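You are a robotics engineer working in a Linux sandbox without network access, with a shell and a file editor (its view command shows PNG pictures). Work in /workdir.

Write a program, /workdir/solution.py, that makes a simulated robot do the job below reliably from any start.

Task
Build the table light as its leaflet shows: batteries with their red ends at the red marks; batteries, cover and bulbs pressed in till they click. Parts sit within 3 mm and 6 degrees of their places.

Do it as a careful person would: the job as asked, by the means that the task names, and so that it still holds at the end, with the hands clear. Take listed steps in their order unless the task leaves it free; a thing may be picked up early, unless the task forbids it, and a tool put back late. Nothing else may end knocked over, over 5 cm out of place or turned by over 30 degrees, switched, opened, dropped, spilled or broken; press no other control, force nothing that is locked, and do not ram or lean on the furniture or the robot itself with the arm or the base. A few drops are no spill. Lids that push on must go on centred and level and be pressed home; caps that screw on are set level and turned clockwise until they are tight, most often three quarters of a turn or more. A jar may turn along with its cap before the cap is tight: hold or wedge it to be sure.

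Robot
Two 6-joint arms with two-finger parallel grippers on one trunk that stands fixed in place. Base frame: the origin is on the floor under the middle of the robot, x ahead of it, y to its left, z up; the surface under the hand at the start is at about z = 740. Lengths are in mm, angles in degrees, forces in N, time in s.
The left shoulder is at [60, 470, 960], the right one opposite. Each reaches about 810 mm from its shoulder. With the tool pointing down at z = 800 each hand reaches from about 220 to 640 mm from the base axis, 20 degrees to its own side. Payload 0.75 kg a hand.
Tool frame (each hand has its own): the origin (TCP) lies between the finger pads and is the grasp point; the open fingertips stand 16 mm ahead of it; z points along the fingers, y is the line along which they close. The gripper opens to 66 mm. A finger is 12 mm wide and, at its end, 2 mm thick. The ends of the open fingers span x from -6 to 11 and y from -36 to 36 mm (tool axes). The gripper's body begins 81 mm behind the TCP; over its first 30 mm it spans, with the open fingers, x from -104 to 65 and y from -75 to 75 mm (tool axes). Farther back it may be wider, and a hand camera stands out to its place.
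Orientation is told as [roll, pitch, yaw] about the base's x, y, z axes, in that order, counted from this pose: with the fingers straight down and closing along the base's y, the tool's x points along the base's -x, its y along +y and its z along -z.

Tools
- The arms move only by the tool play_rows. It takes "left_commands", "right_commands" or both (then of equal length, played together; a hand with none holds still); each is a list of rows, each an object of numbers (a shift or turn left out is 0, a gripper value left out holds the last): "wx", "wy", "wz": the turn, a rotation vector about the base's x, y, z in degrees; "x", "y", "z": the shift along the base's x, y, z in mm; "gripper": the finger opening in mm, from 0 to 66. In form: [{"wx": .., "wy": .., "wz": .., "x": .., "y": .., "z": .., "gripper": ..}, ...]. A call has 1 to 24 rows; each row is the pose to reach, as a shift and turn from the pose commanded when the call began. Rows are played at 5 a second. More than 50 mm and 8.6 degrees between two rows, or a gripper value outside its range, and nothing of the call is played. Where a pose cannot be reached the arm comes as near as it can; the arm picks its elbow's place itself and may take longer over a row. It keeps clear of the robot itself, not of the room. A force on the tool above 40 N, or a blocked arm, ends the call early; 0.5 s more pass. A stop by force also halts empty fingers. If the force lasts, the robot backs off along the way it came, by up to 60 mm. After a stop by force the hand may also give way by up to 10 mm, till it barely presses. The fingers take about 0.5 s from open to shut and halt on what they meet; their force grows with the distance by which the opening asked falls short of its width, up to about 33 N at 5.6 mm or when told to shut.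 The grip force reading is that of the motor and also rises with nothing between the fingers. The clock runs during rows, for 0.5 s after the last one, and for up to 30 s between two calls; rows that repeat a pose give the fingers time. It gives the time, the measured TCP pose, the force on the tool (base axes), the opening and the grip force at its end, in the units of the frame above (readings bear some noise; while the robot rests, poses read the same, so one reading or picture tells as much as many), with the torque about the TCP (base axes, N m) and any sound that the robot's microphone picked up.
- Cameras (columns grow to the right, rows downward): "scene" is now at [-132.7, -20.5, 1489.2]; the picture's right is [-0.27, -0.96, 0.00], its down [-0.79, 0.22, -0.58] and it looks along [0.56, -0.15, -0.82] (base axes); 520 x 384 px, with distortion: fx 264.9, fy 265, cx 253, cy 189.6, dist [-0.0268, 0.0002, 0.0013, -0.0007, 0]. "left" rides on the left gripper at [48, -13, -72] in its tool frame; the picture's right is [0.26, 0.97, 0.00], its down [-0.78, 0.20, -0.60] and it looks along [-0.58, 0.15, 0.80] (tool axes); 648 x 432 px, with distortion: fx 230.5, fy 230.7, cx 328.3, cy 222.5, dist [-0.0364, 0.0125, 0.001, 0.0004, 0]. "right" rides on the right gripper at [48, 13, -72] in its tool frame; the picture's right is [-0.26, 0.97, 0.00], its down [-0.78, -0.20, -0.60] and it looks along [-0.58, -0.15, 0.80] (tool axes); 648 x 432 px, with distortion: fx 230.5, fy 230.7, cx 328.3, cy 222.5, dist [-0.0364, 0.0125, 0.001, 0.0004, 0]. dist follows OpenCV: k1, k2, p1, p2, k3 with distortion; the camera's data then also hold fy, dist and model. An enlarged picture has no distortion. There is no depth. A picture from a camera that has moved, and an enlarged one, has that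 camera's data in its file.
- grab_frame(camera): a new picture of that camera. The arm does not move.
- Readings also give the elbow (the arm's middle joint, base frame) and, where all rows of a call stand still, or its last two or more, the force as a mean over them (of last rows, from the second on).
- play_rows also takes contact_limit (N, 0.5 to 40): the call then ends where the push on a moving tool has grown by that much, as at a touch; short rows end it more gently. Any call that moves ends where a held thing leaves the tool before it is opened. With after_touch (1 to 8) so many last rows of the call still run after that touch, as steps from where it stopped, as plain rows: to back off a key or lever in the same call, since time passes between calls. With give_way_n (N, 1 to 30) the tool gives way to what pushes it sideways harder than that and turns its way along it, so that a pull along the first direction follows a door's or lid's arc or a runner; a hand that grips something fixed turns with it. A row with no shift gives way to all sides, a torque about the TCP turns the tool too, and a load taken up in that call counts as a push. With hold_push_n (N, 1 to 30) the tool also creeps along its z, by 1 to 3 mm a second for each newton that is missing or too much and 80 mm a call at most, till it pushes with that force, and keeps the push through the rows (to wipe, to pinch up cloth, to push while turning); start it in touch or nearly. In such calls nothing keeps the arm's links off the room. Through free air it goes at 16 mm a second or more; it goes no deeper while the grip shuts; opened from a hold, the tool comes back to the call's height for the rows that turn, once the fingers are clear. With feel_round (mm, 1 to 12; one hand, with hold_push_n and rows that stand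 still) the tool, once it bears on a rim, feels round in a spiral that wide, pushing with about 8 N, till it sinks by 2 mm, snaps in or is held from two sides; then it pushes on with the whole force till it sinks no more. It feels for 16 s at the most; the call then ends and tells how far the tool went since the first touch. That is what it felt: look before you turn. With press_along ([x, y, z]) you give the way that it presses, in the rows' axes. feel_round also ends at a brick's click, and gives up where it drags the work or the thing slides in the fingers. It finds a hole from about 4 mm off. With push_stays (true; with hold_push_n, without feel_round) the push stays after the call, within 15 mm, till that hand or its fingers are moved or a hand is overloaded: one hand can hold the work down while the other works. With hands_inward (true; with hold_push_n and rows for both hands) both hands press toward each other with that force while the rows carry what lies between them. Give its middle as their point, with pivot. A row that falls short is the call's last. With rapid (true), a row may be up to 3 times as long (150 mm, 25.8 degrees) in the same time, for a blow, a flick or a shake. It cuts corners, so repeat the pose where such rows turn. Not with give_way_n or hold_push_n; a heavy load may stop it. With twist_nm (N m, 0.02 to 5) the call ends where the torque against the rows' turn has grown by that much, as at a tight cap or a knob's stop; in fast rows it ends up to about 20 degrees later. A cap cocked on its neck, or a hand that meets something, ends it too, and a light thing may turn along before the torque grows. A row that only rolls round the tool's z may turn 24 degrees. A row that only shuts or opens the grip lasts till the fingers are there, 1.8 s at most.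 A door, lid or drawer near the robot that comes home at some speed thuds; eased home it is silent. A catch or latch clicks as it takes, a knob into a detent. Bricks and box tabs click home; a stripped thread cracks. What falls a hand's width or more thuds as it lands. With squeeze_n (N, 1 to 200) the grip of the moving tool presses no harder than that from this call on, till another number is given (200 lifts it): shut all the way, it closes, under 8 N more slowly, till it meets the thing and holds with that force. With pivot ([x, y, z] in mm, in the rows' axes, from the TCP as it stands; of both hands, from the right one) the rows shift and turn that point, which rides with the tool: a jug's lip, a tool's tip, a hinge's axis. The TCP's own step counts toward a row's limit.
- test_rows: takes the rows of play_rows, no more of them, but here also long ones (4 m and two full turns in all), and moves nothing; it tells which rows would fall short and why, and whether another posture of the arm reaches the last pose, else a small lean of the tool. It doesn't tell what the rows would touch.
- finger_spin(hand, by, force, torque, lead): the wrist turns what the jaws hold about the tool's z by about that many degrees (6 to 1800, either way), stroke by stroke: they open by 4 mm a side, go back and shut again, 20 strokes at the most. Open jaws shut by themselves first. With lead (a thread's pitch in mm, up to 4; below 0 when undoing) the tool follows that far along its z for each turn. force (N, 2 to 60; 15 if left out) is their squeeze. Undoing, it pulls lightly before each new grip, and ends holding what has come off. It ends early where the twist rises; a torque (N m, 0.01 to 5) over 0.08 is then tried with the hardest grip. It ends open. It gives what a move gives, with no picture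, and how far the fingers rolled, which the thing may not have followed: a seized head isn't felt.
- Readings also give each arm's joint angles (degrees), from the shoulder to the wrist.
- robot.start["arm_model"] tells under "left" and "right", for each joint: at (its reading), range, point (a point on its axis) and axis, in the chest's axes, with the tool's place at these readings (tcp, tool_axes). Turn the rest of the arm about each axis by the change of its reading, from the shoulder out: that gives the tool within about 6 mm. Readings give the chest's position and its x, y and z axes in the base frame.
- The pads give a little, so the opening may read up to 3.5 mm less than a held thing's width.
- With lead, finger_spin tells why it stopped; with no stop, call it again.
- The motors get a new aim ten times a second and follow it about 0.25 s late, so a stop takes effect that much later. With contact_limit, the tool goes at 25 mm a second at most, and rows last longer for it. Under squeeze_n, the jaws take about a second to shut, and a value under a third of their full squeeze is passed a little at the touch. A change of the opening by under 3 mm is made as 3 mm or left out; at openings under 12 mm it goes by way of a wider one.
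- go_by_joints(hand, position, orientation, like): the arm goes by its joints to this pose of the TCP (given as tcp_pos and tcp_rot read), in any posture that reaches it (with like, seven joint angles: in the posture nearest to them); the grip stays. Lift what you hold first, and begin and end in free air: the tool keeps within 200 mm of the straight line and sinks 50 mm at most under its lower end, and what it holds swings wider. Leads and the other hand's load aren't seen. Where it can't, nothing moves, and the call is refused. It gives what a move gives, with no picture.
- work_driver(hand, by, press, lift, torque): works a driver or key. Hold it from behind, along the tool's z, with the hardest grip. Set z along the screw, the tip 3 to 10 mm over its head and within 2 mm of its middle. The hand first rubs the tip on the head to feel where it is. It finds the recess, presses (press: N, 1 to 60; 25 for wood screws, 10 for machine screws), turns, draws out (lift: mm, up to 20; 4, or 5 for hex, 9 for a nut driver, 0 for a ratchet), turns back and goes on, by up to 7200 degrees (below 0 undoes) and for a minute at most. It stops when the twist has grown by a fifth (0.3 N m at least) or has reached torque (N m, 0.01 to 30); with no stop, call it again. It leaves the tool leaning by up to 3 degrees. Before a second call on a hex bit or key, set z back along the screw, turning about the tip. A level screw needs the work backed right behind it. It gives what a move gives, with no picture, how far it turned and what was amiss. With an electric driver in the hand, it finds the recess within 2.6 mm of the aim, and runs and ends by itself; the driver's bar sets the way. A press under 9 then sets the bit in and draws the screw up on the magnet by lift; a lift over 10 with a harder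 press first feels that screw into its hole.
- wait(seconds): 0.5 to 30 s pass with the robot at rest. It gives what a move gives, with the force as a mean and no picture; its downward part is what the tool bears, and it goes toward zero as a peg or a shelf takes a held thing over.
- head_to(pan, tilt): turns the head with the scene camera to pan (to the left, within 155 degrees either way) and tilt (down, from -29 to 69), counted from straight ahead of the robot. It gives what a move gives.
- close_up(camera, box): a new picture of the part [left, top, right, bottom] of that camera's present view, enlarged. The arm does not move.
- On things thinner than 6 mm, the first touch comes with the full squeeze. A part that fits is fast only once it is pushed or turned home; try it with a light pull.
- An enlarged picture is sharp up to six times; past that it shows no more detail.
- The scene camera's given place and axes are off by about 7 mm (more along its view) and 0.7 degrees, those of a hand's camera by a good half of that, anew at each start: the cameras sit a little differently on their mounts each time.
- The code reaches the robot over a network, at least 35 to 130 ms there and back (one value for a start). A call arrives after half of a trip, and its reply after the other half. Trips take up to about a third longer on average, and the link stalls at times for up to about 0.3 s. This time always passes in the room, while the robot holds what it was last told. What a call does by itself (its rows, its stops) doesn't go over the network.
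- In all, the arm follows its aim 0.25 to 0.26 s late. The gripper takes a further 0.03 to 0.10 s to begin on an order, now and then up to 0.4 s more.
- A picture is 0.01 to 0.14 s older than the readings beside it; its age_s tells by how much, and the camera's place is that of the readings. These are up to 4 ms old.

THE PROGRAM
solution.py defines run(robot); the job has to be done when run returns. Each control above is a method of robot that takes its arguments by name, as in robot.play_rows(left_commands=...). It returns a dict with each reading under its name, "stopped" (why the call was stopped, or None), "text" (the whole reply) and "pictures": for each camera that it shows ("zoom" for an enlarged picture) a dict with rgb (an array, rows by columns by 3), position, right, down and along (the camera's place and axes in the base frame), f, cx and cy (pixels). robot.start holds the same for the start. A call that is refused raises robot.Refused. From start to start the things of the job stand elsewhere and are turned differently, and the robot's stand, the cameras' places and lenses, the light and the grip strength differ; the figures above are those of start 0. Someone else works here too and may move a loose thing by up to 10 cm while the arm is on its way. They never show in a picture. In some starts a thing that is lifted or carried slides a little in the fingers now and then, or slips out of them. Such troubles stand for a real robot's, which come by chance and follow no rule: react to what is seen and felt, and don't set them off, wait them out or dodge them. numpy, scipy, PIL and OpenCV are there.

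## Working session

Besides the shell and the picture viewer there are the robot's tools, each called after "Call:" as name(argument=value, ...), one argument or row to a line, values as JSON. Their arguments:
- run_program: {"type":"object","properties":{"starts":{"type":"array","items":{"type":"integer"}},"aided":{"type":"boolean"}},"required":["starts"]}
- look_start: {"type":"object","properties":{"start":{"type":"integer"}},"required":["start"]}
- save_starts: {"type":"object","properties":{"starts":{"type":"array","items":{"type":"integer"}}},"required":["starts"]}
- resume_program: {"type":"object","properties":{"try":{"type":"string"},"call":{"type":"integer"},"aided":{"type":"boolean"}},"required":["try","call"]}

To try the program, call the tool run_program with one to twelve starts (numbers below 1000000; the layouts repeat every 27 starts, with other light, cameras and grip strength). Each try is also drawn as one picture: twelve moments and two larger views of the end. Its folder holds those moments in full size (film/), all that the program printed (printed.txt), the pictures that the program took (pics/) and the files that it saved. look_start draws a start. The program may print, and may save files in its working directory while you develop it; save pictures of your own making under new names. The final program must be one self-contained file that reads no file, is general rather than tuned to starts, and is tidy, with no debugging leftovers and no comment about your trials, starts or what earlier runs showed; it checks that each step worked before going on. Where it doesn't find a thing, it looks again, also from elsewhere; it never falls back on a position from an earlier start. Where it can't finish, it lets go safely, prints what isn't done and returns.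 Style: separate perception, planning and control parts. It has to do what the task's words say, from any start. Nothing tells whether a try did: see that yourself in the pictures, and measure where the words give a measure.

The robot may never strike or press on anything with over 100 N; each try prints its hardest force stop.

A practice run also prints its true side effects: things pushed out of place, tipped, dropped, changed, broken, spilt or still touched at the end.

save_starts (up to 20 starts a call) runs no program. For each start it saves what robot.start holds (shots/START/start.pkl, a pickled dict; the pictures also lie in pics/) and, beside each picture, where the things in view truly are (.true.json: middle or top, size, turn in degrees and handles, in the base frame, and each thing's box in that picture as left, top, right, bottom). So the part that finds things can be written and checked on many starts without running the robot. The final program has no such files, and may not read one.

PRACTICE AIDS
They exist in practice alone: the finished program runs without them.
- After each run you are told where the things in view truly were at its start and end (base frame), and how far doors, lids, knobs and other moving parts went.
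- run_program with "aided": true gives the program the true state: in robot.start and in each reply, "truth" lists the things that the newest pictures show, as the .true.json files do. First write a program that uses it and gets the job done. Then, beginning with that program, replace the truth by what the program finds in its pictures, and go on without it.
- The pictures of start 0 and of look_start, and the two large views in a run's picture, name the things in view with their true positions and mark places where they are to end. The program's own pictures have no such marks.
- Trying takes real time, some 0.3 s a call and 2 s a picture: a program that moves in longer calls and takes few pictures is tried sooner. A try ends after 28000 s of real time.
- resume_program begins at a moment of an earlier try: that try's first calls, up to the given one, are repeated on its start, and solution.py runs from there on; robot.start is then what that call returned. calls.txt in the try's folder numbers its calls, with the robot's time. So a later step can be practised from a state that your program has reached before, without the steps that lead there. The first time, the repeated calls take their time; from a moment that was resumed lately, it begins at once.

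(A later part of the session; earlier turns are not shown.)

```bash
cd /workdir; cat src/o_build.py
```

```text
# ======================================================================================
# Control, part 3: picking parts up and putting them in place
# ======================================================================================

PADS = np.array([PAD_X, 0.0, 10.0])
HOME = 2.1  # how far over its place a part may be seen when it is down
ENTERING_PUSHES = ((3.0, 0.0), (7.0, 0.0), (5.0, 3.0))  # newtons, and mm of stirring
SEATING_PUSHES = (3.0, 8.0, 15.0)
CLICK_PUSHES = (6.0, 13.0, 19.0, 24.0)
TOP_PUSHES = (8.0, 20.0, 29.0)
# For a push on a part's top: how far below that the fingers' ends meet it, and their opening.
TOP_GRIPS = {"battery": (-1.0, 6.0), "cover": (-2.0, 12.0), "bulb": (9.0, 0.0)}
# Where a part is aimed in each attempt, in mm along the camera's sight and across it.
AIMS = [(0, 0), (0, 0), (1.3, 0), (-1.3, 0), (0, 1.3), (0, -1.3)]


class Lost(Trouble):
    """A thing is not where it should be."""

    def __init__(self, thing, why):
        super().__init__(f"{thing.name}: {why}")
        self.thing = thing


class Misfit(Trouble):
    """A part goes home in a seat, but does not click there."""


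def centred(hold, planned):
    """A part's pose in the tool frame once the pads have drawn it to their middle and squared it."""
    error = twist_between(planned, hold, PADS)
    return twist_pose(error * [1, 0, 1, 0.3, 1, 0.3], PADS) @ planned


def take_hold(arm, tool, grip, opening):
    """Lowers the open hand from above to the tool pose and grips. Gives the joints' sag, and
    leaves the hand open and above again if that fails."""
    up = way_in(tool)
    arm.glide(shifted(tool, 28 * up), opening=opening)
    sag = arm.sag
    blocked = arm.close_in(PADS, apply(tool, PADS), 1.1, up) > 3.5
    if not blocked:
        arm.set_opening(0, squeeze_n=grip.squeeze)
    note('grip', miss=twist_between(tool, arm.tool), width=arm.width, f=arm.force, ff=arm.reply[arm.hand + '_finger_force'])  #D
    if blocked or not grip.width - 5 < arm.width < grip.width + 3:
        arm.misses.append(tool)
        arm.set_opening(opening, squeeze_n=FULL_SQUEEZE)
        arm.glide(shifted(tool, HOVER * up), 9, sag)
        raise Trouble("the fingers met something on the way down" if blocked else "the grip missed")
    return sag


class Carry:
    """One part in one hand, from its pick to its release."""

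    def __init__(self, crew, planner, move):
        self.crew, self.planner, self.bench, self.move = crew, planner, planner.bench, move
        self.part, self.arm, self.hold, self.release = move.part, move.arm, None, FULL_OPENING
        self.origin = None  # the spot from which the part was taken

    @property
    def holding(self):
        return self.arm.load is not None and self.arm.width > self.move.grip.width - 6

    @property
    def grip(self):
        """The grip as it has turned out."""
        return Grip(inv(self.hold), self.move.grip.width, self.move.grip.squeeze, 0.0)

    def inspect(self):
        """Measures the part from close by and suits the move to that; gives by how much higher than
        on the map the hand sees it."""
        failed = []
        for _ in range(4):
            move, part = self.move, self.part
            self.arm = arm = move.arm
            self.crew.travel(arm, self.planner.look_posture(move, failed), self.bench.obstacles(), FULL_OPENING)
            view = self.crew.eyes.from_hand(arm, part.centre + (part.reach + 14) * directions(30))
            T0 = part.T  #D
            if not gauge_loose(part, view, self.bench):
                if failed:
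                    raise Lost(part, "not found where it was")
                failed.append(arm.q)
                continue
            over = self.bench.settle(part, view.eye)
            self.move = self.planner.revised(move) or move
            note('inspect', d=twist_between(T0, part.T, part.centre), over=over, grip=rotvec(TOOL_DOWN @ self.move.grip.T[:3, :3]), w=self.move.grip.width, open=self.move.opening, cost=self.move.cost)  #D
            if self.move is move:
                raise Trouble(f"{part.name}: out of reach where it is")
            if self.move.arm is arm and np.linalg.norm(twist_between(move.tool, self.move.tool)[3:]) < 28:
                break
        self.arm = self.move.arm
        return over

    def pick(self):
        over = self.inspect()
        arm, part, move = self.arm, self.part, self.move
        tool, up = shifted(move.tool, over * UP), way_in(move.tool)
        self.crew.travel(arm, arm.posture_for(shifted(tool, HOVER * up)), self.bench.obstacles(), move.opening)
        self.origin = Spot(part.T)
        sag = self.take(shifted(part.T, over * UP), inv(move.tool) @ part.T, move.opening)
        arm.glide(shifted(arm.tool, HOVER * up), 9, sag)
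        self.look()

    def take(self, T, hold, opening):
        """Grips the part, which is at T, so that it sits about as planned; gives the joints' sag."""
        sag = take_hold(self.arm, T @ inv(hold), self.move.grip, opening)
        self.hold = centred(inv(self.arm.tool) @ T, hold)
        self.arm.load = apply(self.hold, self.part.corners)
        return sag

    def look(self, spot=None, known=None):
        """Measures how the part sits in the hand; with a spot, gives its pose as its guide shows it."""
        arm, part, bench = self.arm, self.part, self.bench
        part.T = arm.tool @ self.hold
        if not self.holding:
            raise Lost(part, "it slipped out of the fingers")
        points, guide = part.centre + (part.reach + 6) * directions(30), spot and spot.guide
        if guide:
            points = np.vstack([points, spot.T[:3, 3] + 32 * directions(20)])
        view = self.crew.eyes.from_hand(arm, points, 0.55 if guide in (bench.base, bench.tray) else 0.3)
        fit = gauge_held(part, view, arm.tool, bench.sight_blockers(but=part))
        note('held', view, [Thing(part.name, part.shape, fit.T)], share=fit.share, n=fit.count, d=twist_between(self.hold, inv(arm.tool) @ fit.T, PADS), w=arm.width)  #D
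        if fit.share > 0.45:
            self.hold = inv(arm.tool) @ fit.T
        part.T, arm.load = arm.tool @ self.hold, apply(self.hold, part.corners)
        if spot:
            return self.sight(spot, view, known) if guide else like(part.shape, spot.T, part.T)

    def sight(self, spot, view, known=None):
        """The pose of the spot as the view shows its guide; the map of the base follows that.
        Where the guide is all but hidden, a pose that is known from before is kept."""
        bench, guide = self.bench, spot.guide
        seen = gauge_guide(guide, view, bench.sight_blockers(but=guide))
        note('guide', view, [Thing(guide.name, guide.shape, seen.T), self.part], bench.sight_blockers(but=guide), share=seen.share, n=seen.count, d=twist_between(guide.T, seen.T, spot.T[:3, 3]))  #D
        if known is not None and seen.count < 55:
            return like(self.part.shape, known, self.part.T)
        if seen.share < 0.5 or seen.count < 20:
            raise Lost(guide, "not found where it was")
        target = like(self.part.shape, seen.T @ spot.local, self.part.T)
        if guide is bench.base:
            bench.move_base(seen.T)
        elif spot.seat:
            bench.move_base(shifted(bench.base.T, apply(seen.T, guide.middle) - guide.centre))
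        return target

    def put(self, spot):
        target = self.bring_over(spot)
        if spot.guide:
            self.insert(spot, target)
        else:
            self.lay_down(spot, target)

    def bring_over(self, spot):
        """Carries the part to above the spot, anew if either turns out to have shifted."""
        arm, part = self.arm, self.part
        for _ in range(3):
            plan = self.planner.put_pose(arm, part, spot, self.grip)
            if plan is None:
                raise Trouble(f"{part.name}: it cannot be put there as it sits in the fingers")
            tool, self.release = plan
            self.crew.travel(arm, arm.posture_for(shifted(tool, spot.hover * UP)), self.bench.obstacles(but=part))
            target = self.look(spot)
            if np.linalg.norm(twist_between(tool, target @ inv(self.hold))) < 14:
                return target
        raise Trouble(f"{part.name}: it keeps shifting")

    @property
    def lead(self):
        """The point of the part that has to find its way in, in the tool frame."""
        upright = isinstance(self.part.shape, Turned) and abs(self.part.T[2, 2]) > 0.9
        return apply(self.hold, np.zeros(3) if upright else self.part.middle)

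    def goal(self, target, height):
        """Where the lead is when the part is so high over the target."""
        return apply(target @ inv(self.hold), self.lead) + height * UP

    def height_over(self, target):
        return (apply(self.arm.tool, self.lead) - self.goal(target, 0))[2]

    def line_up(self, spot, target):
        """Turns the part as it has to be on its way down to just over the spot; gives the target
        as it is seen from there."""
        arm, part = self.arm, self.part
        arm.glide(shifted(target, (spot.clear + 13) * UP) @ inv(self.hold))
        target = self.look(spot)
        for height in (9, 6):
            target = like(part.shape, target, arm.tool @ self.hold)
            if np.linalg.norm(twist_between(arm.tool @ self.hold, target)[3:]) > min(1.5, 55 / part.reach):
                arm.glide(shifted(target, (spot.clear + height) * UP) @ inv(self.hold))
        return target

    def insert(self, spot, target):
        arm, part, heard = self.arm, self.part, self.arm.clicks
        for along, across in AIMS:
            target = self.line_up(spot, target)
            sight = unit((target[:3, 3] - apply(arm.tool, arm.mount[:3, 3])) * [1, 1, 0])
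            target, sag = shifted(target, along * sight + across * np.cross(UP, sight)), arm.sag
            arm.close_in(self.lead, self.goal(target, spot.entry + 2), spot.tolerance)
            note('lined', miss=twist_between(target, arm.tool @ self.hold), f=arm.force, q=arm.q)  #D
            hold = self.hold
            self.push_in(spot, target, heard)
            arm.relax(sag)
            if spot.clicks and arm.clicks > heard:
                break
            target = self.look(spot, target)
            note('seated', off=twist_between(target, part.T), home=self.is_within(target, HOME), f=arm.force)  #D
            misfit = spot.clicks and self.is_within(target, 0.8) and self.bench.has_choice(part, spot.seat)
            if spot.clicks and not misfit and self.is_within(target, spot.entry - 3):
                self.push_on_top(sag)
                if arm.clicks > heard:
                    break
                self.take(part.T, hold, self.release)
                target = self.look(spot, target)
            home = self.is_within(target, HOME)
            if home and (not spot.clicks or part.refusals[spot.seat.rank] > 1):
                break
            arm.glide(shifted(arm.tool, (spot.hover - self.height_over(target)) * UP), 7, sag)
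            if home:
                part.refusals[spot.seat.rank] += 1
                raise Misfit(f"{part.name}: no click here, so it is tried elsewhere")
            target = self.look(spot)
        else:
            arm.misses.append(target @ inv(self.hold))
            raise Trouble(f"{part.name}: it does not go in")
        self.let_go(sag, spot.hover)
        part.T = like(part.shape, spot.T, part.T)
        clicked = spot.clicks and arm.clicks > heard
        if not clicked:
            self.confirm(spot, target)
        if spot.seat:
            self.bench.seat(part, spot.seat)
            spot.seat.mute = spot.clicks and not clicked

    def push_in(self, spot, target, heard):
        """Sets the part on its guide with a light push and, if it enters, presses it home: till it
        is down or, if it is to click, till more clicks are heard or it slides in the fingers."""
        arm = self.arm
        arm.creep(self.lead, self.goal(target, spot.entry - 2))
        touch = arm.aim
        for newtons, stir in ENTERING_PUSHES:
            arm.press(touch, self.lead, newtons, stir)
            note('enter', N=newtons, miss=twist_between(target, arm.tool @ self.hold), f=arm.force, click=arm.clicks - heard)  #D
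            if self.height_over(target) < spot.entry - 3 or arm.clicks > heard:
                break
        else:
            return
        touch = arm.lowered(touch, spot.entry - 2 - 2 * spot.clicks)
        with suppress(Trouble):
            for newtons in CLICK_PUSHES if spot.clicks else SEATING_PUSHES:
                if spot.clicks and arm.clicks > heard:
                    break
                arm.press(touch, self.lead, newtons)
                note('press', N=newtons, miss=twist_between(target, arm.tool @ self.hold), f=arm.force, click=arm.clicks - heard, w=arm.width)  #D
                if self.height_over(target) < (-1.0 if spot.clicks else 1.3):
                    break

    def push_on_top(self, sag):
        """Lets go of the part and presses on its top till it clicks, as the pads' friction alone
        may be too weak for that."""
        arm, heard = self.arm, self.arm.clicks
        below_top, opening = TOP_GRIPS[self.part.name]
        rise = apply(self.part.T, self.part.corners)[:, 2].max() - below_top - apply(arm.tool, FINGER_SKIN)[:, 2].min()
        tool = shifted(self.part.T @ inv(self.hold), rise * UP)
        self.let_go(sag, rise + 9)
        arm.close_in(PADS, apply(tool, PADS), 1.0)
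        arm.set_opening(opening)
        touch = arm.aim
        with suppress(Trouble):
            for newtons in TOP_PUSHES:
                if arm.clicks == heard:
                    arm.press(touch, PADS, newtons)
                    note('top', N=newtons, off=twist_between(tool, arm.tool), f=arm.force, click=arm.clicks - heard, w=arm.width)  #D
        arm.relax(sag)
        arm.set_opening(self.release)

    def is_within(self, target, height):
        """Whether the part is in its guide, and lower over the target than that."""
        off = apply(self.arm.tool, self.lead) - self.goal(target, 0)
        return off[2] < height and np.hypot(*off[:2]) < 8

    def lay_down(self, spot, target):
        arm, part = self.arm, self.part
        arm.glide(shifted(target, 12 * UP) @ inv(self.hold))
        sag = arm.sag
        arm.close_in(self.lead, self.goal(target, 0), 3.0)
        arm.press(arm.aim, self.lead, 2.0)
        arm.relax(sag)
        part.T = arm.tool @ self.hold
        self.bench.settle(part)
        self.let_go(sag, spot.hover)

    def let_go(self, sag, height):
        arm = self.arm
        arm.set_opening(self.release, squeeze_n=FULL_SQUEEZE)
        arm.load = None
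        arm.glide(shifted(arm.tool, height * way_in(arm.tool)), 8, sag)

    def confirm(self, spot, target):
        """Looks whether the part has stayed where it was put."""
        part, bench = self.part, self.bench
        view = self.crew.eyes.from_hand(self.arm, part.centre + (part.reach + 25) * directions(30), 0.5)
        target = self.sight(spot, view, target)
        if not gauge_loose(part, view, bench):
            raise Lost(part, "it did not stay where it was put")
        off = twist_between(like(part.shape, target, part.T), part.T)
        note('stayed', off=off)  #D
        if np.linalg.norm(off[:3]) > 5.5 or np.linalg.norm(off[3:]) > 7:
            raise Trouble(f"{part.name}: it sits askew")
        part.T = like(part.shape, spot.T, part.T)


# ======================================================================================
# Control, part 4: the job
# ======================================================================================

MOST_FUTILE_MOVES = 14  # in a row, without one more seat filled


class Builder:
    """Works through the leaflet's steps."""

    def __init__(self, robot):
        self.crew = Crew(robot)
        self.scout = Scout(self.crew)
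        self.steps, self.planner, self.bench = [], None, None

    def prepare(self):
        self.steps = self.scout.survey()
        self.bench = self.scout.bench
        self.planner = Planner(self.crew.arms, self.bench)

    def build(self):
        """Works on the first step that is not done, and looks the work over as each step ends."""
        least, futile = len(self.bench.seats), 0
        while futile < MOST_FUTILE_MOVES:
            seats = next(filter(None, ([seat for seat in step if seat.part is None] for step in self.steps)), None)
            if seats is None:
                return
            checkpoint(self)  #D
            self.work_on(seats)
            if all(seat.part for seat in seats):
                self.scout.find_base()
            left = sum(seat.part is None for seat in self.bench.seats)
            least, futile = min(least, left), (futile + 1) * (left >= least)
        raise Trouble("too many attempts")

    def work_on(self, seats):
        """Makes one move toward filling the seats, or recovers from its failure."""
        carry = Carry(self.crew, self.planner, self.choose(seats))
        move = carry.move  #D
        note('MOVE', part=move.part.name, at=move.part.centre.round(), arm=move.arm.hand, cost=move.cost, to=move.spot.T[:3, 3].round(), seat=bool(move.spot.seat))  #D
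        try:
            carry.pick()
        except Trouble as trouble:
            if not carry.holding:
                return self.recover(carry, trouble)
        self.deliver(carry)
        self.crew.back_off(carry.arm)

    def choose(self, seats):
        """The next move; where there is none, the bench is looked over and rearranged for one."""
        planner = self.planner
        self.place_base()
        for looks_left in (2, 1, 0):
            move = planner.next_move(seats) or planner.next_move(seats, leeway=2.5)
            if not move and self.move_base(planner.best_drag(1.0, urgent=seats)):
                move = planner.next_move(seats)
            move = move or next(filter(None, map(planner.clearing_move, planner.in_the_way(seats))), None)
            if move:
                return move
            if looks_left:
                self.scout.take_stock()
                self.place_base()
        raise Trouble(f"no way is found to bring a {seats[0].name} to its place")

    def deliver(self, carry):
        """Puts a held part where it is to go, or else where it can wait."""
        spot, searches = carry.move.spot, 2
        for _ in range(10):
            try:
                return carry.put(spot)
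            except Trouble as trouble:
                if not carry.holding:
                    return self.recover(carry, trouble)
                print(trouble)
                note('TROUBLE', why=str(trouble))  #D
                self.crew.back_off(carry.arm)
                if isinstance(trouble, Lost) and spot.seat and searches:
                    searches -= 1
                    self.scout.find_base()
                    if spot.guide in self.bench.sight_blockers():
                        continue
                held = carry.arm, carry.part, carry.grip
                spot = (isinstance(trouble, Misfit) and self.planner.seat_for(*held)
                        or self.planner.rest_for(*held, but=spot) or carry.origin)
        raise Trouble(f"{carry.part.name}: it cannot be put down")

    def recover(self, carry, trouble):
        """Frees the empty hand, and finds out what has become of its part."""
        print(trouble)
        note('TROUBLE', why=str(trouble))  #D
        arm = carry.arm
        dropped, arm.load = arm.load is not None, None
        if dropped:
            carry.part.T = arm.tool @ carry.hold
        self.crew.back_off(arm)
        if dropped or getattr(trouble, "thing", None) is carry.part:
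            self.scout.seek(carry.part)
        elif isinstance(trouble, Lost):
            self.scout.take_stock()

    def place_base(self):
        """Draws the base to where the arms can work on it, unless it has been found fit there."""
        for _ in range(4):
            if self.planner.base_is_settled() or not self.move_base(self.planner.best_drag(4.0)):
                return

    def move_base(self, plan):
        """Drags the base by the plan and finds it again; tells whether there was a plan."""
        if plan is None:
            return False
        arm, grip, path = plan
        try:
            self.drag(arm, grip, path)
        except Trouble as trouble:
            print(trouble)
            note('TROUBLE', why=str(trouble))  #D
            arm.set_opening(grip.width + 10)
            self.crew.back_off(arm)
        self.scout.find_base()
        return True

    def drag(self, arm, grip, path):
        crew, bench, opening = self.crew, self.bench, grip.width + 10
        crew.travel(arm, arm.posture_for(shifted(path[0] @ grip.T, HOVER * UP)), bench.obstacles(), FULL_OPENING)
        view = crew.eyes.from_hand(arm, apply(bench.base.T, bench.base.corners), 0.55)
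        seen = gauge_guide(bench.base, view, bench.parts)
        note('dragfrom', view, [Thing('base', bench.base.shape, seen.T)], share=seen.share, d=twist_between(bench.base.T, seen.T), at=flat_place(path[0]), to=flat_place(path[-1]))  #D
        if seen.share < 0.6:
            raise Lost(bench.base, "not found where it was")
        sag = take_hold(arm, seen.T @ grip.T, grip, opening)
        level = shifted(path, (seen.T[2, 3] - TABLE_Z) * UP) @ grip.T
        arm.follow(list(arm.posture_for(level[2::2])), speed=18)
        note('dragged', off=twist_between(level[-1], arm.tool), f=arm.force, w=arm.width)  #D
        arm.relax(sag)
        bench.move_base(arm.tool @ inv(grip.T))
        arm.set_opening(opening)
        arm.glide(shifted(arm.tool, HOVER * UP), 9, sag)

    def finish(self):
        """Lets go of what is still held, clears the hands and tells what is not done."""
        if self.bench:
            for arm in self.crew.arms:
                try:
                    self.crew.retire(arm, self.bench)
                except Trouble as trouble:
                    print(f"The {arm.hand} hand could not be parked: {trouble}")
        open_seats = [seat.name for step in self.steps for seat in step if seat.part is None]
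        open_seats += [f"the click of a {seat.name}" for step in self.steps for seat in step if seat.mute]
        if not self.steps or open_seats:
            print("Not done:", ", ".join(open_seats) or "the whole light")
        else:
            print("The light is built.")


def run(robot):
    builder = Builder(robot)
    try:
        builder.prepare()
        builder.build()
    except Exception as fault:
        print("Stopped:", fault)
        import traceback; traceback.print_exc() if not isinstance(fault, Trouble) else None  #D
    builder.finish()
```

```bash
cd /workdir; cat src/m_control.py src/n_scout.py
```

```text
# ======================================================================================
# Control, part 1: moving a soft arm
# ======================================================================================

# A joint rests short of its aim, by LAG_UP after it went up and by LAG_DOWN after it went down.
LAG_UP = np.array([0.25, -0.35, -0.05, 0.25, 0.2, 0.4])
LAG_DOWN = np.array([-0.3, -1.6, -1.2, -0.2, -0.2, -0.35])
STIFFNESS = np.array([3.5, 3.8, 4.5, 1.0, 2.2, 0.5])  # N m for a degree
PLAY = LAG_UP - LAG_DOWN
AIM_JITTER = 0.3  # mm by which the motors' aim is off anew with each shift
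RANDOM = np.random.default_rng(0)


class Trouble(Exception):
    """A step did not go as planned."""


class Backlash:
    """Many guesses at how far each joint's aim may lead or trail it before the joint moves."""

    def __init__(self, lag, slack, count=400):
        scatter = RANDOM.normal(size=(3, count, 6))
        self.width = PLAY * np.exp(0.25 * scatter[0])
        self.lead = lag + self.width * np.clip((1 - slack) / 2 + 0.2 * scatter[1], 0, 1) + 0.06 * scatter[2]

    def follows(self, lag, count=None):
        """How far the joints move, by each of so many guesses, when their aim is lag ahead."""
        return lag - np.clip(lag, self.lead[:count] - self.width[:count], self.lead[:count])

    def learn(self, lag, moved, jitter):
        """Keeps the guesses that explain how the joints moved."""
        self.lead += 0.02 * RANDOM.standard_t(3, size=self.lead.shape)
        self.width *= np.exp(0.02 * RANDOM.normal(size=self.lead.shape))
        errors = self.follows(lag + jitter * RANDOM.normal(size=(8, *self.lead.shape))) - moved
        for j, weight in enumerate(((1 + (errors / 0.07) ** 2) ** -3).sum(axis=0).T):
            kept = RANDOM.choice(len(weight), len(weight), p=weight / weight.sum())
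            self.lead[:, j], self.width[:, j] = self.lead[kept, j], self.width[kept, j]


class Arm:
    """One arm: what it reads, what it is told, and where that truly puts the tool."""

    def __init__(self, robot, hand, calibration):
        self.robot, self.hand, self.calibration = robot, hand, calibration
        self.take(robot.start)
        self.lens = robot.start["pictures"][hand]
        self.said_mount = inv(forward(hand, self.q)) @ said_pose(self.lens)
        self.aim, self.slack, self.opening = self.q.copy(), np.zeros(6), FULL_OPENING
        self.clicks, self.load, self.backlash = 0, None, None
        self.misses, self.astray = [], False  # tool poses at which work failed; whether the aim is in doubt

    def take(self, reply):
        self.reply, self.q = reply, read_posture(reply, self.hand)
        self.width = reply[self.hand + "_width"]
        self.force = np.array(reply[self.hand + "_ft_force"], float)

    @property
    def offsets(self):
        return self.calibration.offsets(self.hand)

    @property
    def mount(self):
        return self.said_mount @ self.calibration.mount_error(self.hand)

    @property
    def tool(self):
        return self.tool_at(self.q)

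    def tool_at(self, q):
        return forward(self.hand, q + self.offsets)

    def posture_for(self, T):
        return inverse(self.hand, T) - self.offsets

    def view_from(self, T):
        """A stand-in for the view that the open hand's camera would have with the tool at T."""
        return View(self.lens["rgb"], 1.1 * self.lens["f"], (self.lens["cx"], self.lens["cy"]), T @ self.mount,
                    finger_blinds(self.mount, FULL_OPENING))

    def reset_to(self, q):
        """Goes to a posture by the robot's own way, which leaves no doubt about the aim."""
        T = forward(self.hand, q)
        turn = Rotation.from_matrix(T[:3, :3] @ TOOL_DOWN).as_euler("xyz", degrees=True)
        before = self.q
        self.call("go_by_joints", hand=self.hand, position=T[:3, 3].tolist(), orientation=turn.tolist(),
                  like=np.insert(q, 2, 0.0).tolist())
        self.aim, self.slack, self.astray = np.array(q, float), np.clip(self.q - before, -1, 1), False

    def call(self, control, **arguments):
        """Has the robot move. Raises Trouble if it refuses, is stopped or falls short."""
        try:
            self.take(getattr(self.robot, control)(**arguments))
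        except self.robot.Refused as refusal:
            raise Trouble(f"the {self.hand} arm refused: {refusal}") from None
        self.clicks += any(sound in str(self.reply.get("heard")) for sound in ("snap", "click"))
        note('heard', what=self.reply['heard']) if 'heard' in self.reply else None  #D
        fault = self.reply["stopped"] or next((key for key in self.reply if "out of reach" in key), None)
        if fault:
            self.aim, self.slack, self.astray = self.q.copy(), np.zeros(6), True
            raise Trouble(f"the {self.hand} arm stopped: {fault}")

    def play(self, aims, opening=None, **options):
        """Plays one row for each aim."""
        self.opening = self.opening if opening is None else float(np.clip(opening, 0, FULL_OPENING))
        for first in range(0, len(aims), 24):
            part, origin = aims[first:first + 24], forward(self.hand, self.aim)
            rows = [dict(zip(("x", "y", "z", "wx", "wy", "wz"), twist_between(origin, T).tolist()))
                    for T in forward(self.hand, np.array(part))]
            if opening is not None:
                rows = [dict(row, gripper=self.opening) for row in rows]
            self.call("play_rows", **{self.hand + "_commands": rows}, **options)
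            for aim in part:
                self.slack = np.clip(self.slack + 2 * (aim - self.aim) / PLAY, -1, 1)
                self.aim = np.array(aim)

    def follow(self, postures, opening=None, speed=44.0, rest=0):
        """Moves through the postures at up to speed mm a row, aiming ahead by the joints' lag."""
        slack, aims, at = self.slack, [], self.q
        for goal in postures:
            for q in in_steps(self.hand, [at, goal], speed, 7.0 * speed / 44)[1:]:
                slack = np.clip(slack + 3 * (q - at) / PLAY, -1, 1)
                aims.append(q + LAG_DOWN + (slack + 1) / 2 * PLAY)
                at = q
            aims.append(aims[-1])
        aims = in_steps(self.hand, [self.aim, *aims[:-1]], *((140, 24) if speed > 50 else (49, 8.4)))[1:]
        self.play([*aims, *[aims[-1]] * rest], opening, **({"rapid": True} if speed > 50 else {}))

    @property
    def sag(self):
        """How far the aim is off the joints in free air, apart from their play."""
        return self.aim - self.q - self.slack * PLAY / 2

    def glide(self, T, step=10.0, sag=None, **options):
        """Moves the tool straight to T, at step mm a row, aiming as far off as the joints now sag."""
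        twist, sag = twist_between(self.tool, T), self.sag if sag is None else sag
        count = int(max(np.linalg.norm(twist[:3]) / step, np.linalg.norm(twist[3:]) / 5)) + 1
        slack, at, aims = self.slack, self.q, []
        for k in range(1, count + 1):
            q = self.posture_for(twist_pose(twist * k / count, self.tool[:3, 3]) @ self.tool)
            slack = np.clip(slack + (q - at) / 0.08, -1, 1)
            aims.append(q + sag + slack * PLAY / 2)
            at = q
        self.play([*in_steps(self.hand, [self.aim, *aims], 49, 8.4)[1:], aims[-1]], **options)
        self.backlash = Backlash(self.aim - self.q, self.slack)

    def creep(self, point, goal):
        """Shifts the aim once, so that a point of the tool is likely to come nearest to the goal.
        A shift without a turn is what the arm makes most surely."""
        origin, centre = forward(self.hand, self.aim), apply(self.tool, point)
        moves = jacobian(self.hand, self.q + self.offsets, centre)[:3]
        turns = np.linalg.inv(jacobian(self.hand, self.aim, origin[:3, 3]))[:, :3]
        jitter = AIM_JITTER * RANDOM.normal(size=(24, 3)) @ turns.T
        miss = shift = goal - centre
        for scatter in (5, 2, 0.6, 0.2):
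            shifts = np.vstack([shift, shift + scatter * RANDOM.normal(size=(150, 3))])
            lag = (self.aim - self.q + shifts @ turns.T)[:, None]
            made = self.backlash.follows(lag + jitter, len(jitter))
            onward = self.backlash.follows(lag - made - 3 * turns[:, 2], len(jitter))
            cost = (miss - made @ moves.T) ** 2 @ (1, 1, 0.12) + (onward @ moves.T + 3 * UP) ** 2 @ (0.3, 0.3, 0.02)
            shift = shifts[(cost.mean(axis=1) + 0.0005 * (shifts ** 2).sum(axis=1)).argmin()]
        count, before = int(np.linalg.norm(shift) / 8) + 1, self.q
        self.play([inverse(self.hand, shifted(origin, shift * k / count)) for k in [*range(1, count + 1), count]])
        self.backlash.learn(self.aim - before, self.q - before, AIM_JITTER * np.linalg.norm(turns, axis=1))
        note('~creep', hand=self.hand, miss=miss, shift=shift, left=goal - apply(self.tool, point), dq=self.q - before, lag=self.aim - self.q)  #D

    def close_in(self, point, goal, tolerance, up=UP):
        """Lowers a point of the tool to the goal in ever smaller steps, till it is within the
        tolerance of it sideways or is held up. Gives how far it stays above."""
        free, over = self.force @ up, np.inf
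        for k in range(9):
            off, before = apply(self.tool, point) - goal, over
            over, aside = off @ up, np.linalg.norm(np.cross(off, up))
            held_up = self.force @ up - free > 6 and before - over < 1.5
            if over < 1.3 and aside < tolerance * (1 + k / 8) or held_up or k > 5 and over > 4:
                break
            self.creep(point, goal + max(0.45 * over - 1, over - 12, 0) * up)
        note('close', k=k, off=apply(self.tool, point) - goal)  #D
        return (apply(self.tool, point) - goal) @ up

    def lowered(self, aim, by):
        return aim + self.posture_for(shifted(self.tool, -by * UP)) - self.q

    def press(self, aim, point, newtons, stir=0.0):
        """Presses straight down at a point of the tool, from the aim at which it just touches.
        The aim then goes round in a spiral, up to stir mm wide."""
        J = jacobian(self.hand, self.q + self.offsets, apply(self.tool, point))
        aims = list(np.linspace(self.aim, aim - newtons * np.degrees(J[2]) / 1000 / STIFFNESS, 4)[1:])
        widths = stir * np.array([0.4, 0.5, 0.6, 0.7, 0.8, 0.9, 1, 1, 1, 1, 1, 1, 0.5, 0] if stir else [0])
        shifts = widths[:, None] * about(2, 60 * np.arange(len(widths)))[:, 0]
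        self.play(aims + list(inverse(self.hand, shifted(forward(self.hand, aims[-1]), shifts))))

    def relax(self, sag):
        """Takes the load off the tool and leaves it where it is."""
        self.play(np.linspace(self.aim, self.q + sag, 4)[1:])
        self.slack = np.zeros(6)

    def set_opening(self, opening, **options):
        self.play([self.aim] * 3, opening, **options)


# ======================================================================================
# Control, part 2: looking round the bench
# ======================================================================================

ROOF = block("roof", (150, 760), (-700, 700), (700, 882))
# Where a hand looks at its side of the bench: (x from the middle of the mat, distance, lean).
SIDE_STOPS = [(0, 330, 20), (110, 290, 30), (-130, 290, 30), (0, 300, 35)]
BASE_STOPS = [(260, 45), (230, 55)]
HEAD_POSES = [(0, 52), (-7, 47), (7, 57)]


class Crew:
    """Both arms and the cameras. One arm works at a time, while the other is parked."""

    def __init__(self, robot):
        self.calibration = Calibration()
        self.eyes = Eyes(robot, self.calibration)
        self.arms = [Arm(robot, hand, self.calibration) for hand in SIDE]

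    def travel(self, arm, goal, things, opening=None):
        self.park(things, but=arm)
        way, room = route(arm, goal, things, max(arm.width, opening or 0), arm.load)
        note('travel', goal=goal.round(), room=room, n=len(way)) if room < 3 else None  #D
        arm.follow(way, opening, speed=90 if arm.load is None else 44, rest=3)
        note('~travel', hand=arm.hand, q=arm.q, goal=goal, lag=arm.aim - arm.q, slack=arm.slack)  #D

    def park(self, things, but=None):
        for arm in self.arms:
            goal, speed = (PARKED, 90) if arm.load is None else (READY, 44)
            if arm is not but and np.abs(arm.q - goal).max() > 10:
                arm.follow(route(arm, goal, things, arm.width, arm.load)[0], speed=speed)

    def back_off(self, arm):
        """After a stop, lifts the hand clear and makes sure of its aim again."""
        for _ in range(3):
            if arm.astray:
                with suppress(Trouble):
                    arm.follow([raised(arm, arm.q, np.clip(TABLE_Z + 190 - arm.tool[2, 3], 25, 110))], speed=20)
                    arm.reset_to(raised(arm, arm.q, 8))

    def retire(self, arm, bench):
        """Parks an arm for good; what it still holds is set down on its mat first."""
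        self.back_off(arm)
        if arm.load is not None:
            mat = bench.tray if arm.hand == "left" else bench.mat
            load = apply(arm.tool, arm.load)
            above = shifted(arm.tool, apply(mat.T, (-90, -115, 60)) - (*load.mean(axis=0)[:2], load[:, 2].min()))
            self.travel(arm, arm.posture_for(above), bench.obstacles())
            arm.glide(shifted(above, -50 * UP), 8)
            arm.set_opening(FULL_OPENING)
            arm.load = None
        self.park(bench.obstacles(), but=next(other for other in self.arms if other is not arm))


class Scout:
    """Finds out what is where."""

    def __init__(self, crew):
        self.crew, self.calibration, self.eyes = crew, crew.calibration, crew.eyes
        self.bench, self.marks, self.views = None, [], []

    def survey(self):
        """Maps the bench, calibrates the arms on it and reads the leaflet; gives the leaflet's steps."""
        for arm in self.crew.arms:
            arm.reset_to(PARKED)
        steps = None
        for pan, tilt in HEAD_POSES:
            self.eyes.aim_head(pan, tilt)
            if self.bench is None:
                self._map_bench()
            if self.bench is not None:
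                steps = self._read_leaflet()
            if steps:
                break
        else:
            raise Trouble("the base, the mats or the leaflet cannot be made out")
        self.bench.seats = [seat for step in steps for seat in step]
        self._tour(self.crew.arms, calibrating=True)
        self.marks.remove(self.bench.base)
        self._search()
        return steps

    def _map_bench(self):
        view = self.eyes.overview()
        found = [find_base(view, BASE)]
        if found[0][0] is None:
            return
        y, aside = found[0][0].T[1, 3], np.arange(190, 350, 60)
        found += [find_mat(view, "tray", TRAY, y + aside), find_mat(view, "mat", MAT, y - aside)]
        wide = self.eyes.from_head([(x, y, z) for x, z in ((590, TABLE_Z), (900, 1020)) for y in (-420, 400)])
        leaflet = find_leaflet(wide)[0]
        note('wide', wide, [leaflet] if leaflet else [])  #D
        if leaflet is None or any(thing is None for thing, _ in found):
            return
        for thing, fit in found:
            self.calibration.add_landmark(thing.name, thing.T)
            self.calibration.sight(view, thing.name, fit)
        self.calibration.solve()
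        self.marks, self.views = [thing for thing, _ in found], [view]
        self.bench = Bench(*self.marks, leaflet)
        self.leaflet_seen = (wide, inv(wide.T) @ leaflet.T)

    def _read_leaflet(self):
        wide, seen = self.leaflet_seen
        leaflet = self.bench.leaflet
        leaflet.T = self.calibration.camera(wide.source) @ seen
        view = self.eyes.from_head(apply(leaflet.T, [(0, y, z) for y in (-215, 215) for z in (-5, 300)]))
        leaflet.T = track(leaflet, [view], (), spread(4, 4, 4, 0.5, 0.5, 1)).T
        self.leaflet_seen = (view, inv(view.T) @ leaflet.T)
        reading = read_leaflet(view, leaflet)
        note('leaflet', view, [leaflet], reading=reading)  #D
        return reading and building_steps(*reading)

    def _side_of(self, arm):
        """The mat on an arm's side, and spots all over the ground where parts of that side may be."""
        mat, ys = (self.bench.tray, (-240, 201)) if arm.hand == "left" else (self.bench.mat, (-160, 201))
        return mat, apply(mat.T, [(x, y, 10) for x in range(-200, 201, 40) for y in range(*ys, 40)])

    def _cover(self, views, spots):
        """How well the views show each spot; each steep view adds 1."""
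        return sum((view.shows(spots) * np.clip((unit(view.eye - spots)[:, 2] - 0.6) / 0.3, 0, 1)
                    for view in views if view.source[0] != "scene"), np.zeros(len(spots)))

    def _tour(self, arms, calibrating=False):
        for arm in arms:
            mat = self._side_of(arm)[0]
            for k, (x, distance, lean) in enumerate(SIDE_STOPS):
                self.look_at(arm, apply(mat.T, (x, 0, 15)), distance, lean, mat, calibrating)
                if calibrating and k == 0:
                    self._sight_fingers(arm, mat)
                if calibrating and k % 2 == 0:
                    self.look_at(arm, self.bench.base.centre, *BASE_STOPS[k // 2], self.bench.base, True)

    def _sight_fingers(self, arm, mat):
        """Finds where the hand's camera sits, by how its fingers show against the bright mat."""
        ends = [(x, y, z) for x in (-15, 18) for y in (-52, 52) for z in (-14, 20)]
        q = np.vstack([self._viewpoints(arm, apply(mat.T, (x, y, 0)), 235, 40)
                       for x in (-70, 0, 70) for y in (-60, 60)])
        eyes = (arm.tool_at(q) @ arm.mount)[:, None, :3, 3]
        rays = apply(arm.tool_at(q), JAWS.marks[::10, :3]) - eyes
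        behind = eyes + rays * (eyes[..., 2:] - TABLE_Z) / np.maximum(-rays[..., 2:], 1)
        costs = outside_by(np.abs(apply(inv(mat.T), behind)[..., :2]) - (150, 105)).clip(0).mean(axis=1)
        views = []
        for _ in range(4):
            best = q[(costs + np.abs(q - arm.q).max(axis=1) / 40).argmin()]
            costs += 25 * np.exp(-np.abs(q - best).max(axis=1) / 30)
            self.crew.travel(arm, best, self.ceiling, FULL_OPENING)
            views.append(self.eyes.from_hand(arm, apply(arm.tool, ends)))
            fit = find_fingers(views, arm.said_mount)
            note('fingers', views[-1], share=fit.share, n=fit.count, off=twist_between(np.eye(4), fit.T))  #D
            if fit.share > 0.98 - 0.04 * len(views) and len(views) > 1:
                break
        self.calibration.sight_fingers(arm.hand, arm.said_mount, fit)

    @property
    def ceiling(self):
        """What a hand keeps clear of while it looks round."""
        return [ROOF, TRUNK, Thing("leaflet", LEAFLET, self.bench.leaflet.T, berth=25.0)]

    def _viewpoints(self, arm, target, distance, lean):
        q = np.vstack([viewpoints(arm, target, distance * k, lean) for k in (1, 1.25)])
        return q[arm_gaps(arm, q, FULL_OPENING, self.ceiling).min(axis=1) > 0] if len(q) else q

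    def look_at(self, arm, target, distance, lean, mark=None, calibrating=False):
        """Takes a view of the target from above; None if the arm finds no place for that."""
        bench, calibration = self.bench, self.calibration
        q = self._viewpoints(arm, target, distance, lean)
        if not len(q):
            return None
        spots = apply(mark.T, mark.corners) if mark is bench.base else self._side_of(arm)[1]
        spots = spots if mark else target + 50 * directions(20) * [1, 1, 0.3]
        eyes = (arm.tool_at(q) @ arm.mount)[:, None, :3, 3]
        cover = in_sight(arm, q, spots, FULL_OPENING) * np.clip((unit(eyes - spots)[..., 2] - 0.6) / 0.3, 0, 1)
        score = (3 if mark is bench.base else 20) * (cover * 0.3 ** self._cover(self.views, spots)).mean(axis=1)
        score -= np.abs(q - arm.q).max(axis=1) / 100
        if calibrating:
            score += [calibration.gain((arm.hand, each, forward(arm.hand, each) @ arm.said_mount), target, mark.name)
                      for each in q]
        self.crew.travel(arm, q[score.argmax()], self.ceiling, FULL_OPENING)
        view = self.eyes.from_hand(arm, np.vstack([target, spots[in_sight(arm, arm.q[None], spots, FULL_OPENING)[0]]]), 0.55)
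        sighted = [self._sight(view, thing) for thing in sorted(self.marks, key=lambda thing: thing is not mark)]
        note('tour', view, self.marks, hand=arm.hand, q=arm.q.round(), ok=sighted)  #D
        if any(sighted) or not calibrating:
            self.views.append(view)
        return view

    def _sight(self, view, mark):
        """Betters the calibration by a landmark, if the view shows enough of it."""
        calibration = self.calibration
        if len(visible_edges(view, mark.shape, mark.T)) < 50 or view.scale(mark.centre) < 0.7:
            return False
        doubt = 2 * calibration.doubt(view.source, mark.centre, mark.name)
        fit = align(mark, [view], (), doubt + spread(3, 3, 3, 1, 1, 1), 2, track(mark, [view], (), doubt).T)
        if fit.share < 0.6 or fit.count < 50:
            return False
        calibration.sight(view, mark.name, fit)
        calibration.solve()
        for thing in self.marks:
            thing.T = calibration.landmark(thing.name)
        for each in (view, *self.views):
            each.T = calibration.camera(each.source)
        leaflet_view, seen = self.leaflet_seen
        self.bench.leaflet.T = calibration.camera(leaflet_view.source) @ seen
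        return True

    def _search(self, rounds=3):
        """Finds the loose parts in the views, and looks again where some are missing or doubtful."""
        bench, checked = self.bench, []
        for more in range(rounds, -1, -1):
            bench.parts = [part for part in bench.parts if part not in bench.loose or part.credit > TRUSTED
                           or not any(view.shows(part.centre).any() for view in self.views)]
            search = Search(bench, self.views)
            if "cover" in bench.missing():
                search.find_cover()
            if not bench.clutter and self.views[0].source[0] == "scene":
                search.find_clutter()
            for name in sorted(set(bench.missing()) & set(KINDS), key=lambda name: -KINDS[name].stencils[0].shape.radius):
                search.find(KINDS[name], bench.missing()[name])
            for part in bench.loose:
                bench.settle(part)
            doubtful = [part.centre for part in bench.loose if part.credit <= TRUSTED
                        and all(np.linalg.norm(part.centre - point) > 25 for point in checked)]
            note('search', missing=bench.missing(), doubtful=' '.join(f'{p.name[:6]}{p.centre[:2].round()}{p.credit:.2f}' for p in bench.loose if p.credit <= .55))  #D
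            if not more or not (doubtful or bench.missing()):
                break
            for point in doubtful[:3]:
                checked.append(point)
                self._look_closer(point)
            for arm in self._arms_for(bench.missing()):
                spots = self._side_of(arm)[1]
                for _ in range(2):
                    nearby = np.linalg.norm(spots[:, None] - spots, axis=2) < 70
                    self._look_closer(spots[(nearby @ 0.2 ** self._cover(self.views, spots)).argmax()])

    def _arms_for(self, names):
        hands = {"right" if name == "cover" or "shade" in name else "left" for name in names}
        return [arm for arm in self.crew.arms if arm.hand in hands]

    def _look_closer(self, point):
        for arm in sorted(self.crew.arms, key=lambda arm: np.linalg.norm(SHOULDER[arm.hand] - point)):
            if self.look_at(arm, point, 230, 45) is not None:
                return

    def seek(self, lost):
        """Seeks a part that is not where it was: round there first, then all over the bench."""
        self.bench.forget(lost)
        self.views, known = [], self.bench.loose
        if self.bench.base.distance(lost.centre[None] * [1, 1, 0] + TABLE_Z * UP)[0] < 30:
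            self.find_base()
        if lost.name in self.bench.missing():
            self._look_closer(np.r_[lost.centre[:2], TABLE_Z + 15])
        if self.views:
            self._search(rounds=0)
        if lost.name in self.bench.missing() or any(part.credit <= TRUSTED for part in self.bench.loose
                                                    if part not in known):
            self.take_stock()
        for part in self.bench.loose:
            if part.shape is lost.shape and np.linalg.norm(part.centre - lost.centre) < 12:
                part.credit, part.refusals = FOUND_AGAIN, lost.refusals

    def take_stock(self):
        """Forgets the loose parts, and finds them and the base afresh."""
        bench = self.bench
        self.crew.park(bench.obstacles())
        self.eyes.aim_head(*HEAD_POSES[0])
        self.views = [self.eyes.overview()]
        bench.parts = bench.riders
        self.find_base(self.views[0])
        self._tour(self._arms_for(bench.missing()))
        self._search()

    def find_base(self, overview=None):
        """Finds the base again, near where it was or else anywhere, and checks what is on it."""
        bench = self.bench
        for pan, tilt in HEAD_POSES:
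            if overview is None:
                self.crew.park(bench.obstacles())
                self.eyes.aim_head(pan, tilt)
                overview = self.eyes.overview()
            fit = refind_base(overview, Joined([bench.base, *bench.riders]), bench.base.T)
            note('base', overview, [Thing('base', Joined([bench.base, *bench.riders]), fit.T)], share=fit.share, place=flat_place(fit.T)) if fit else None  #D
            if fit:
                x, y, _ = overview.at_height(overview.project(fit.T[:3, 3]), TABLE_Z)
                bench.move_base(flat_pose(x, y, flat_place(fit.T)[2]))
                return self._check_seats(overview)
            overview = None
        raise Trouble("the base cannot be found")

    def _check_seats(self, view):
        """Puts the map right where a part has left its seat, or where a lost one stands in a seat."""
        bench = self.bench
        for seat in bench.seats:
            if seat.part and not seat.clicks:
                fit = gauge_seated(seat.part, view, bench)
                note('check', name=seat.name, share=fit.share, n=fit.count) if fit.share < .65 else None  #D
                if fit.count > 45 and fit.share < 0.4:
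                    print(f"A {seat.name} has left its place.")
                    bench.forget(seat.part)
            elif not seat.part and seat.name in set(bench.missing()) & set(KINDS) and not (seat.on and not seat.on.part):
                part = Thing(seat.name, seat.shape, shifted(bench.base.T @ seat.T, 2 * seat.clicks * UP))
                fit = gauge_seated(part, view, bench)
                note('checkfree', name=seat.name, share=fit.share, n=fit.count) if fit.share > .4 else None  #D
                if fit.count > 45 and fit.share > 0.62 and likeness_of(part, view, bench) > 0.35:
                    bench.parts.append(part)
                    if not seat.clicks:
                        bench.seat(part, seat)
```

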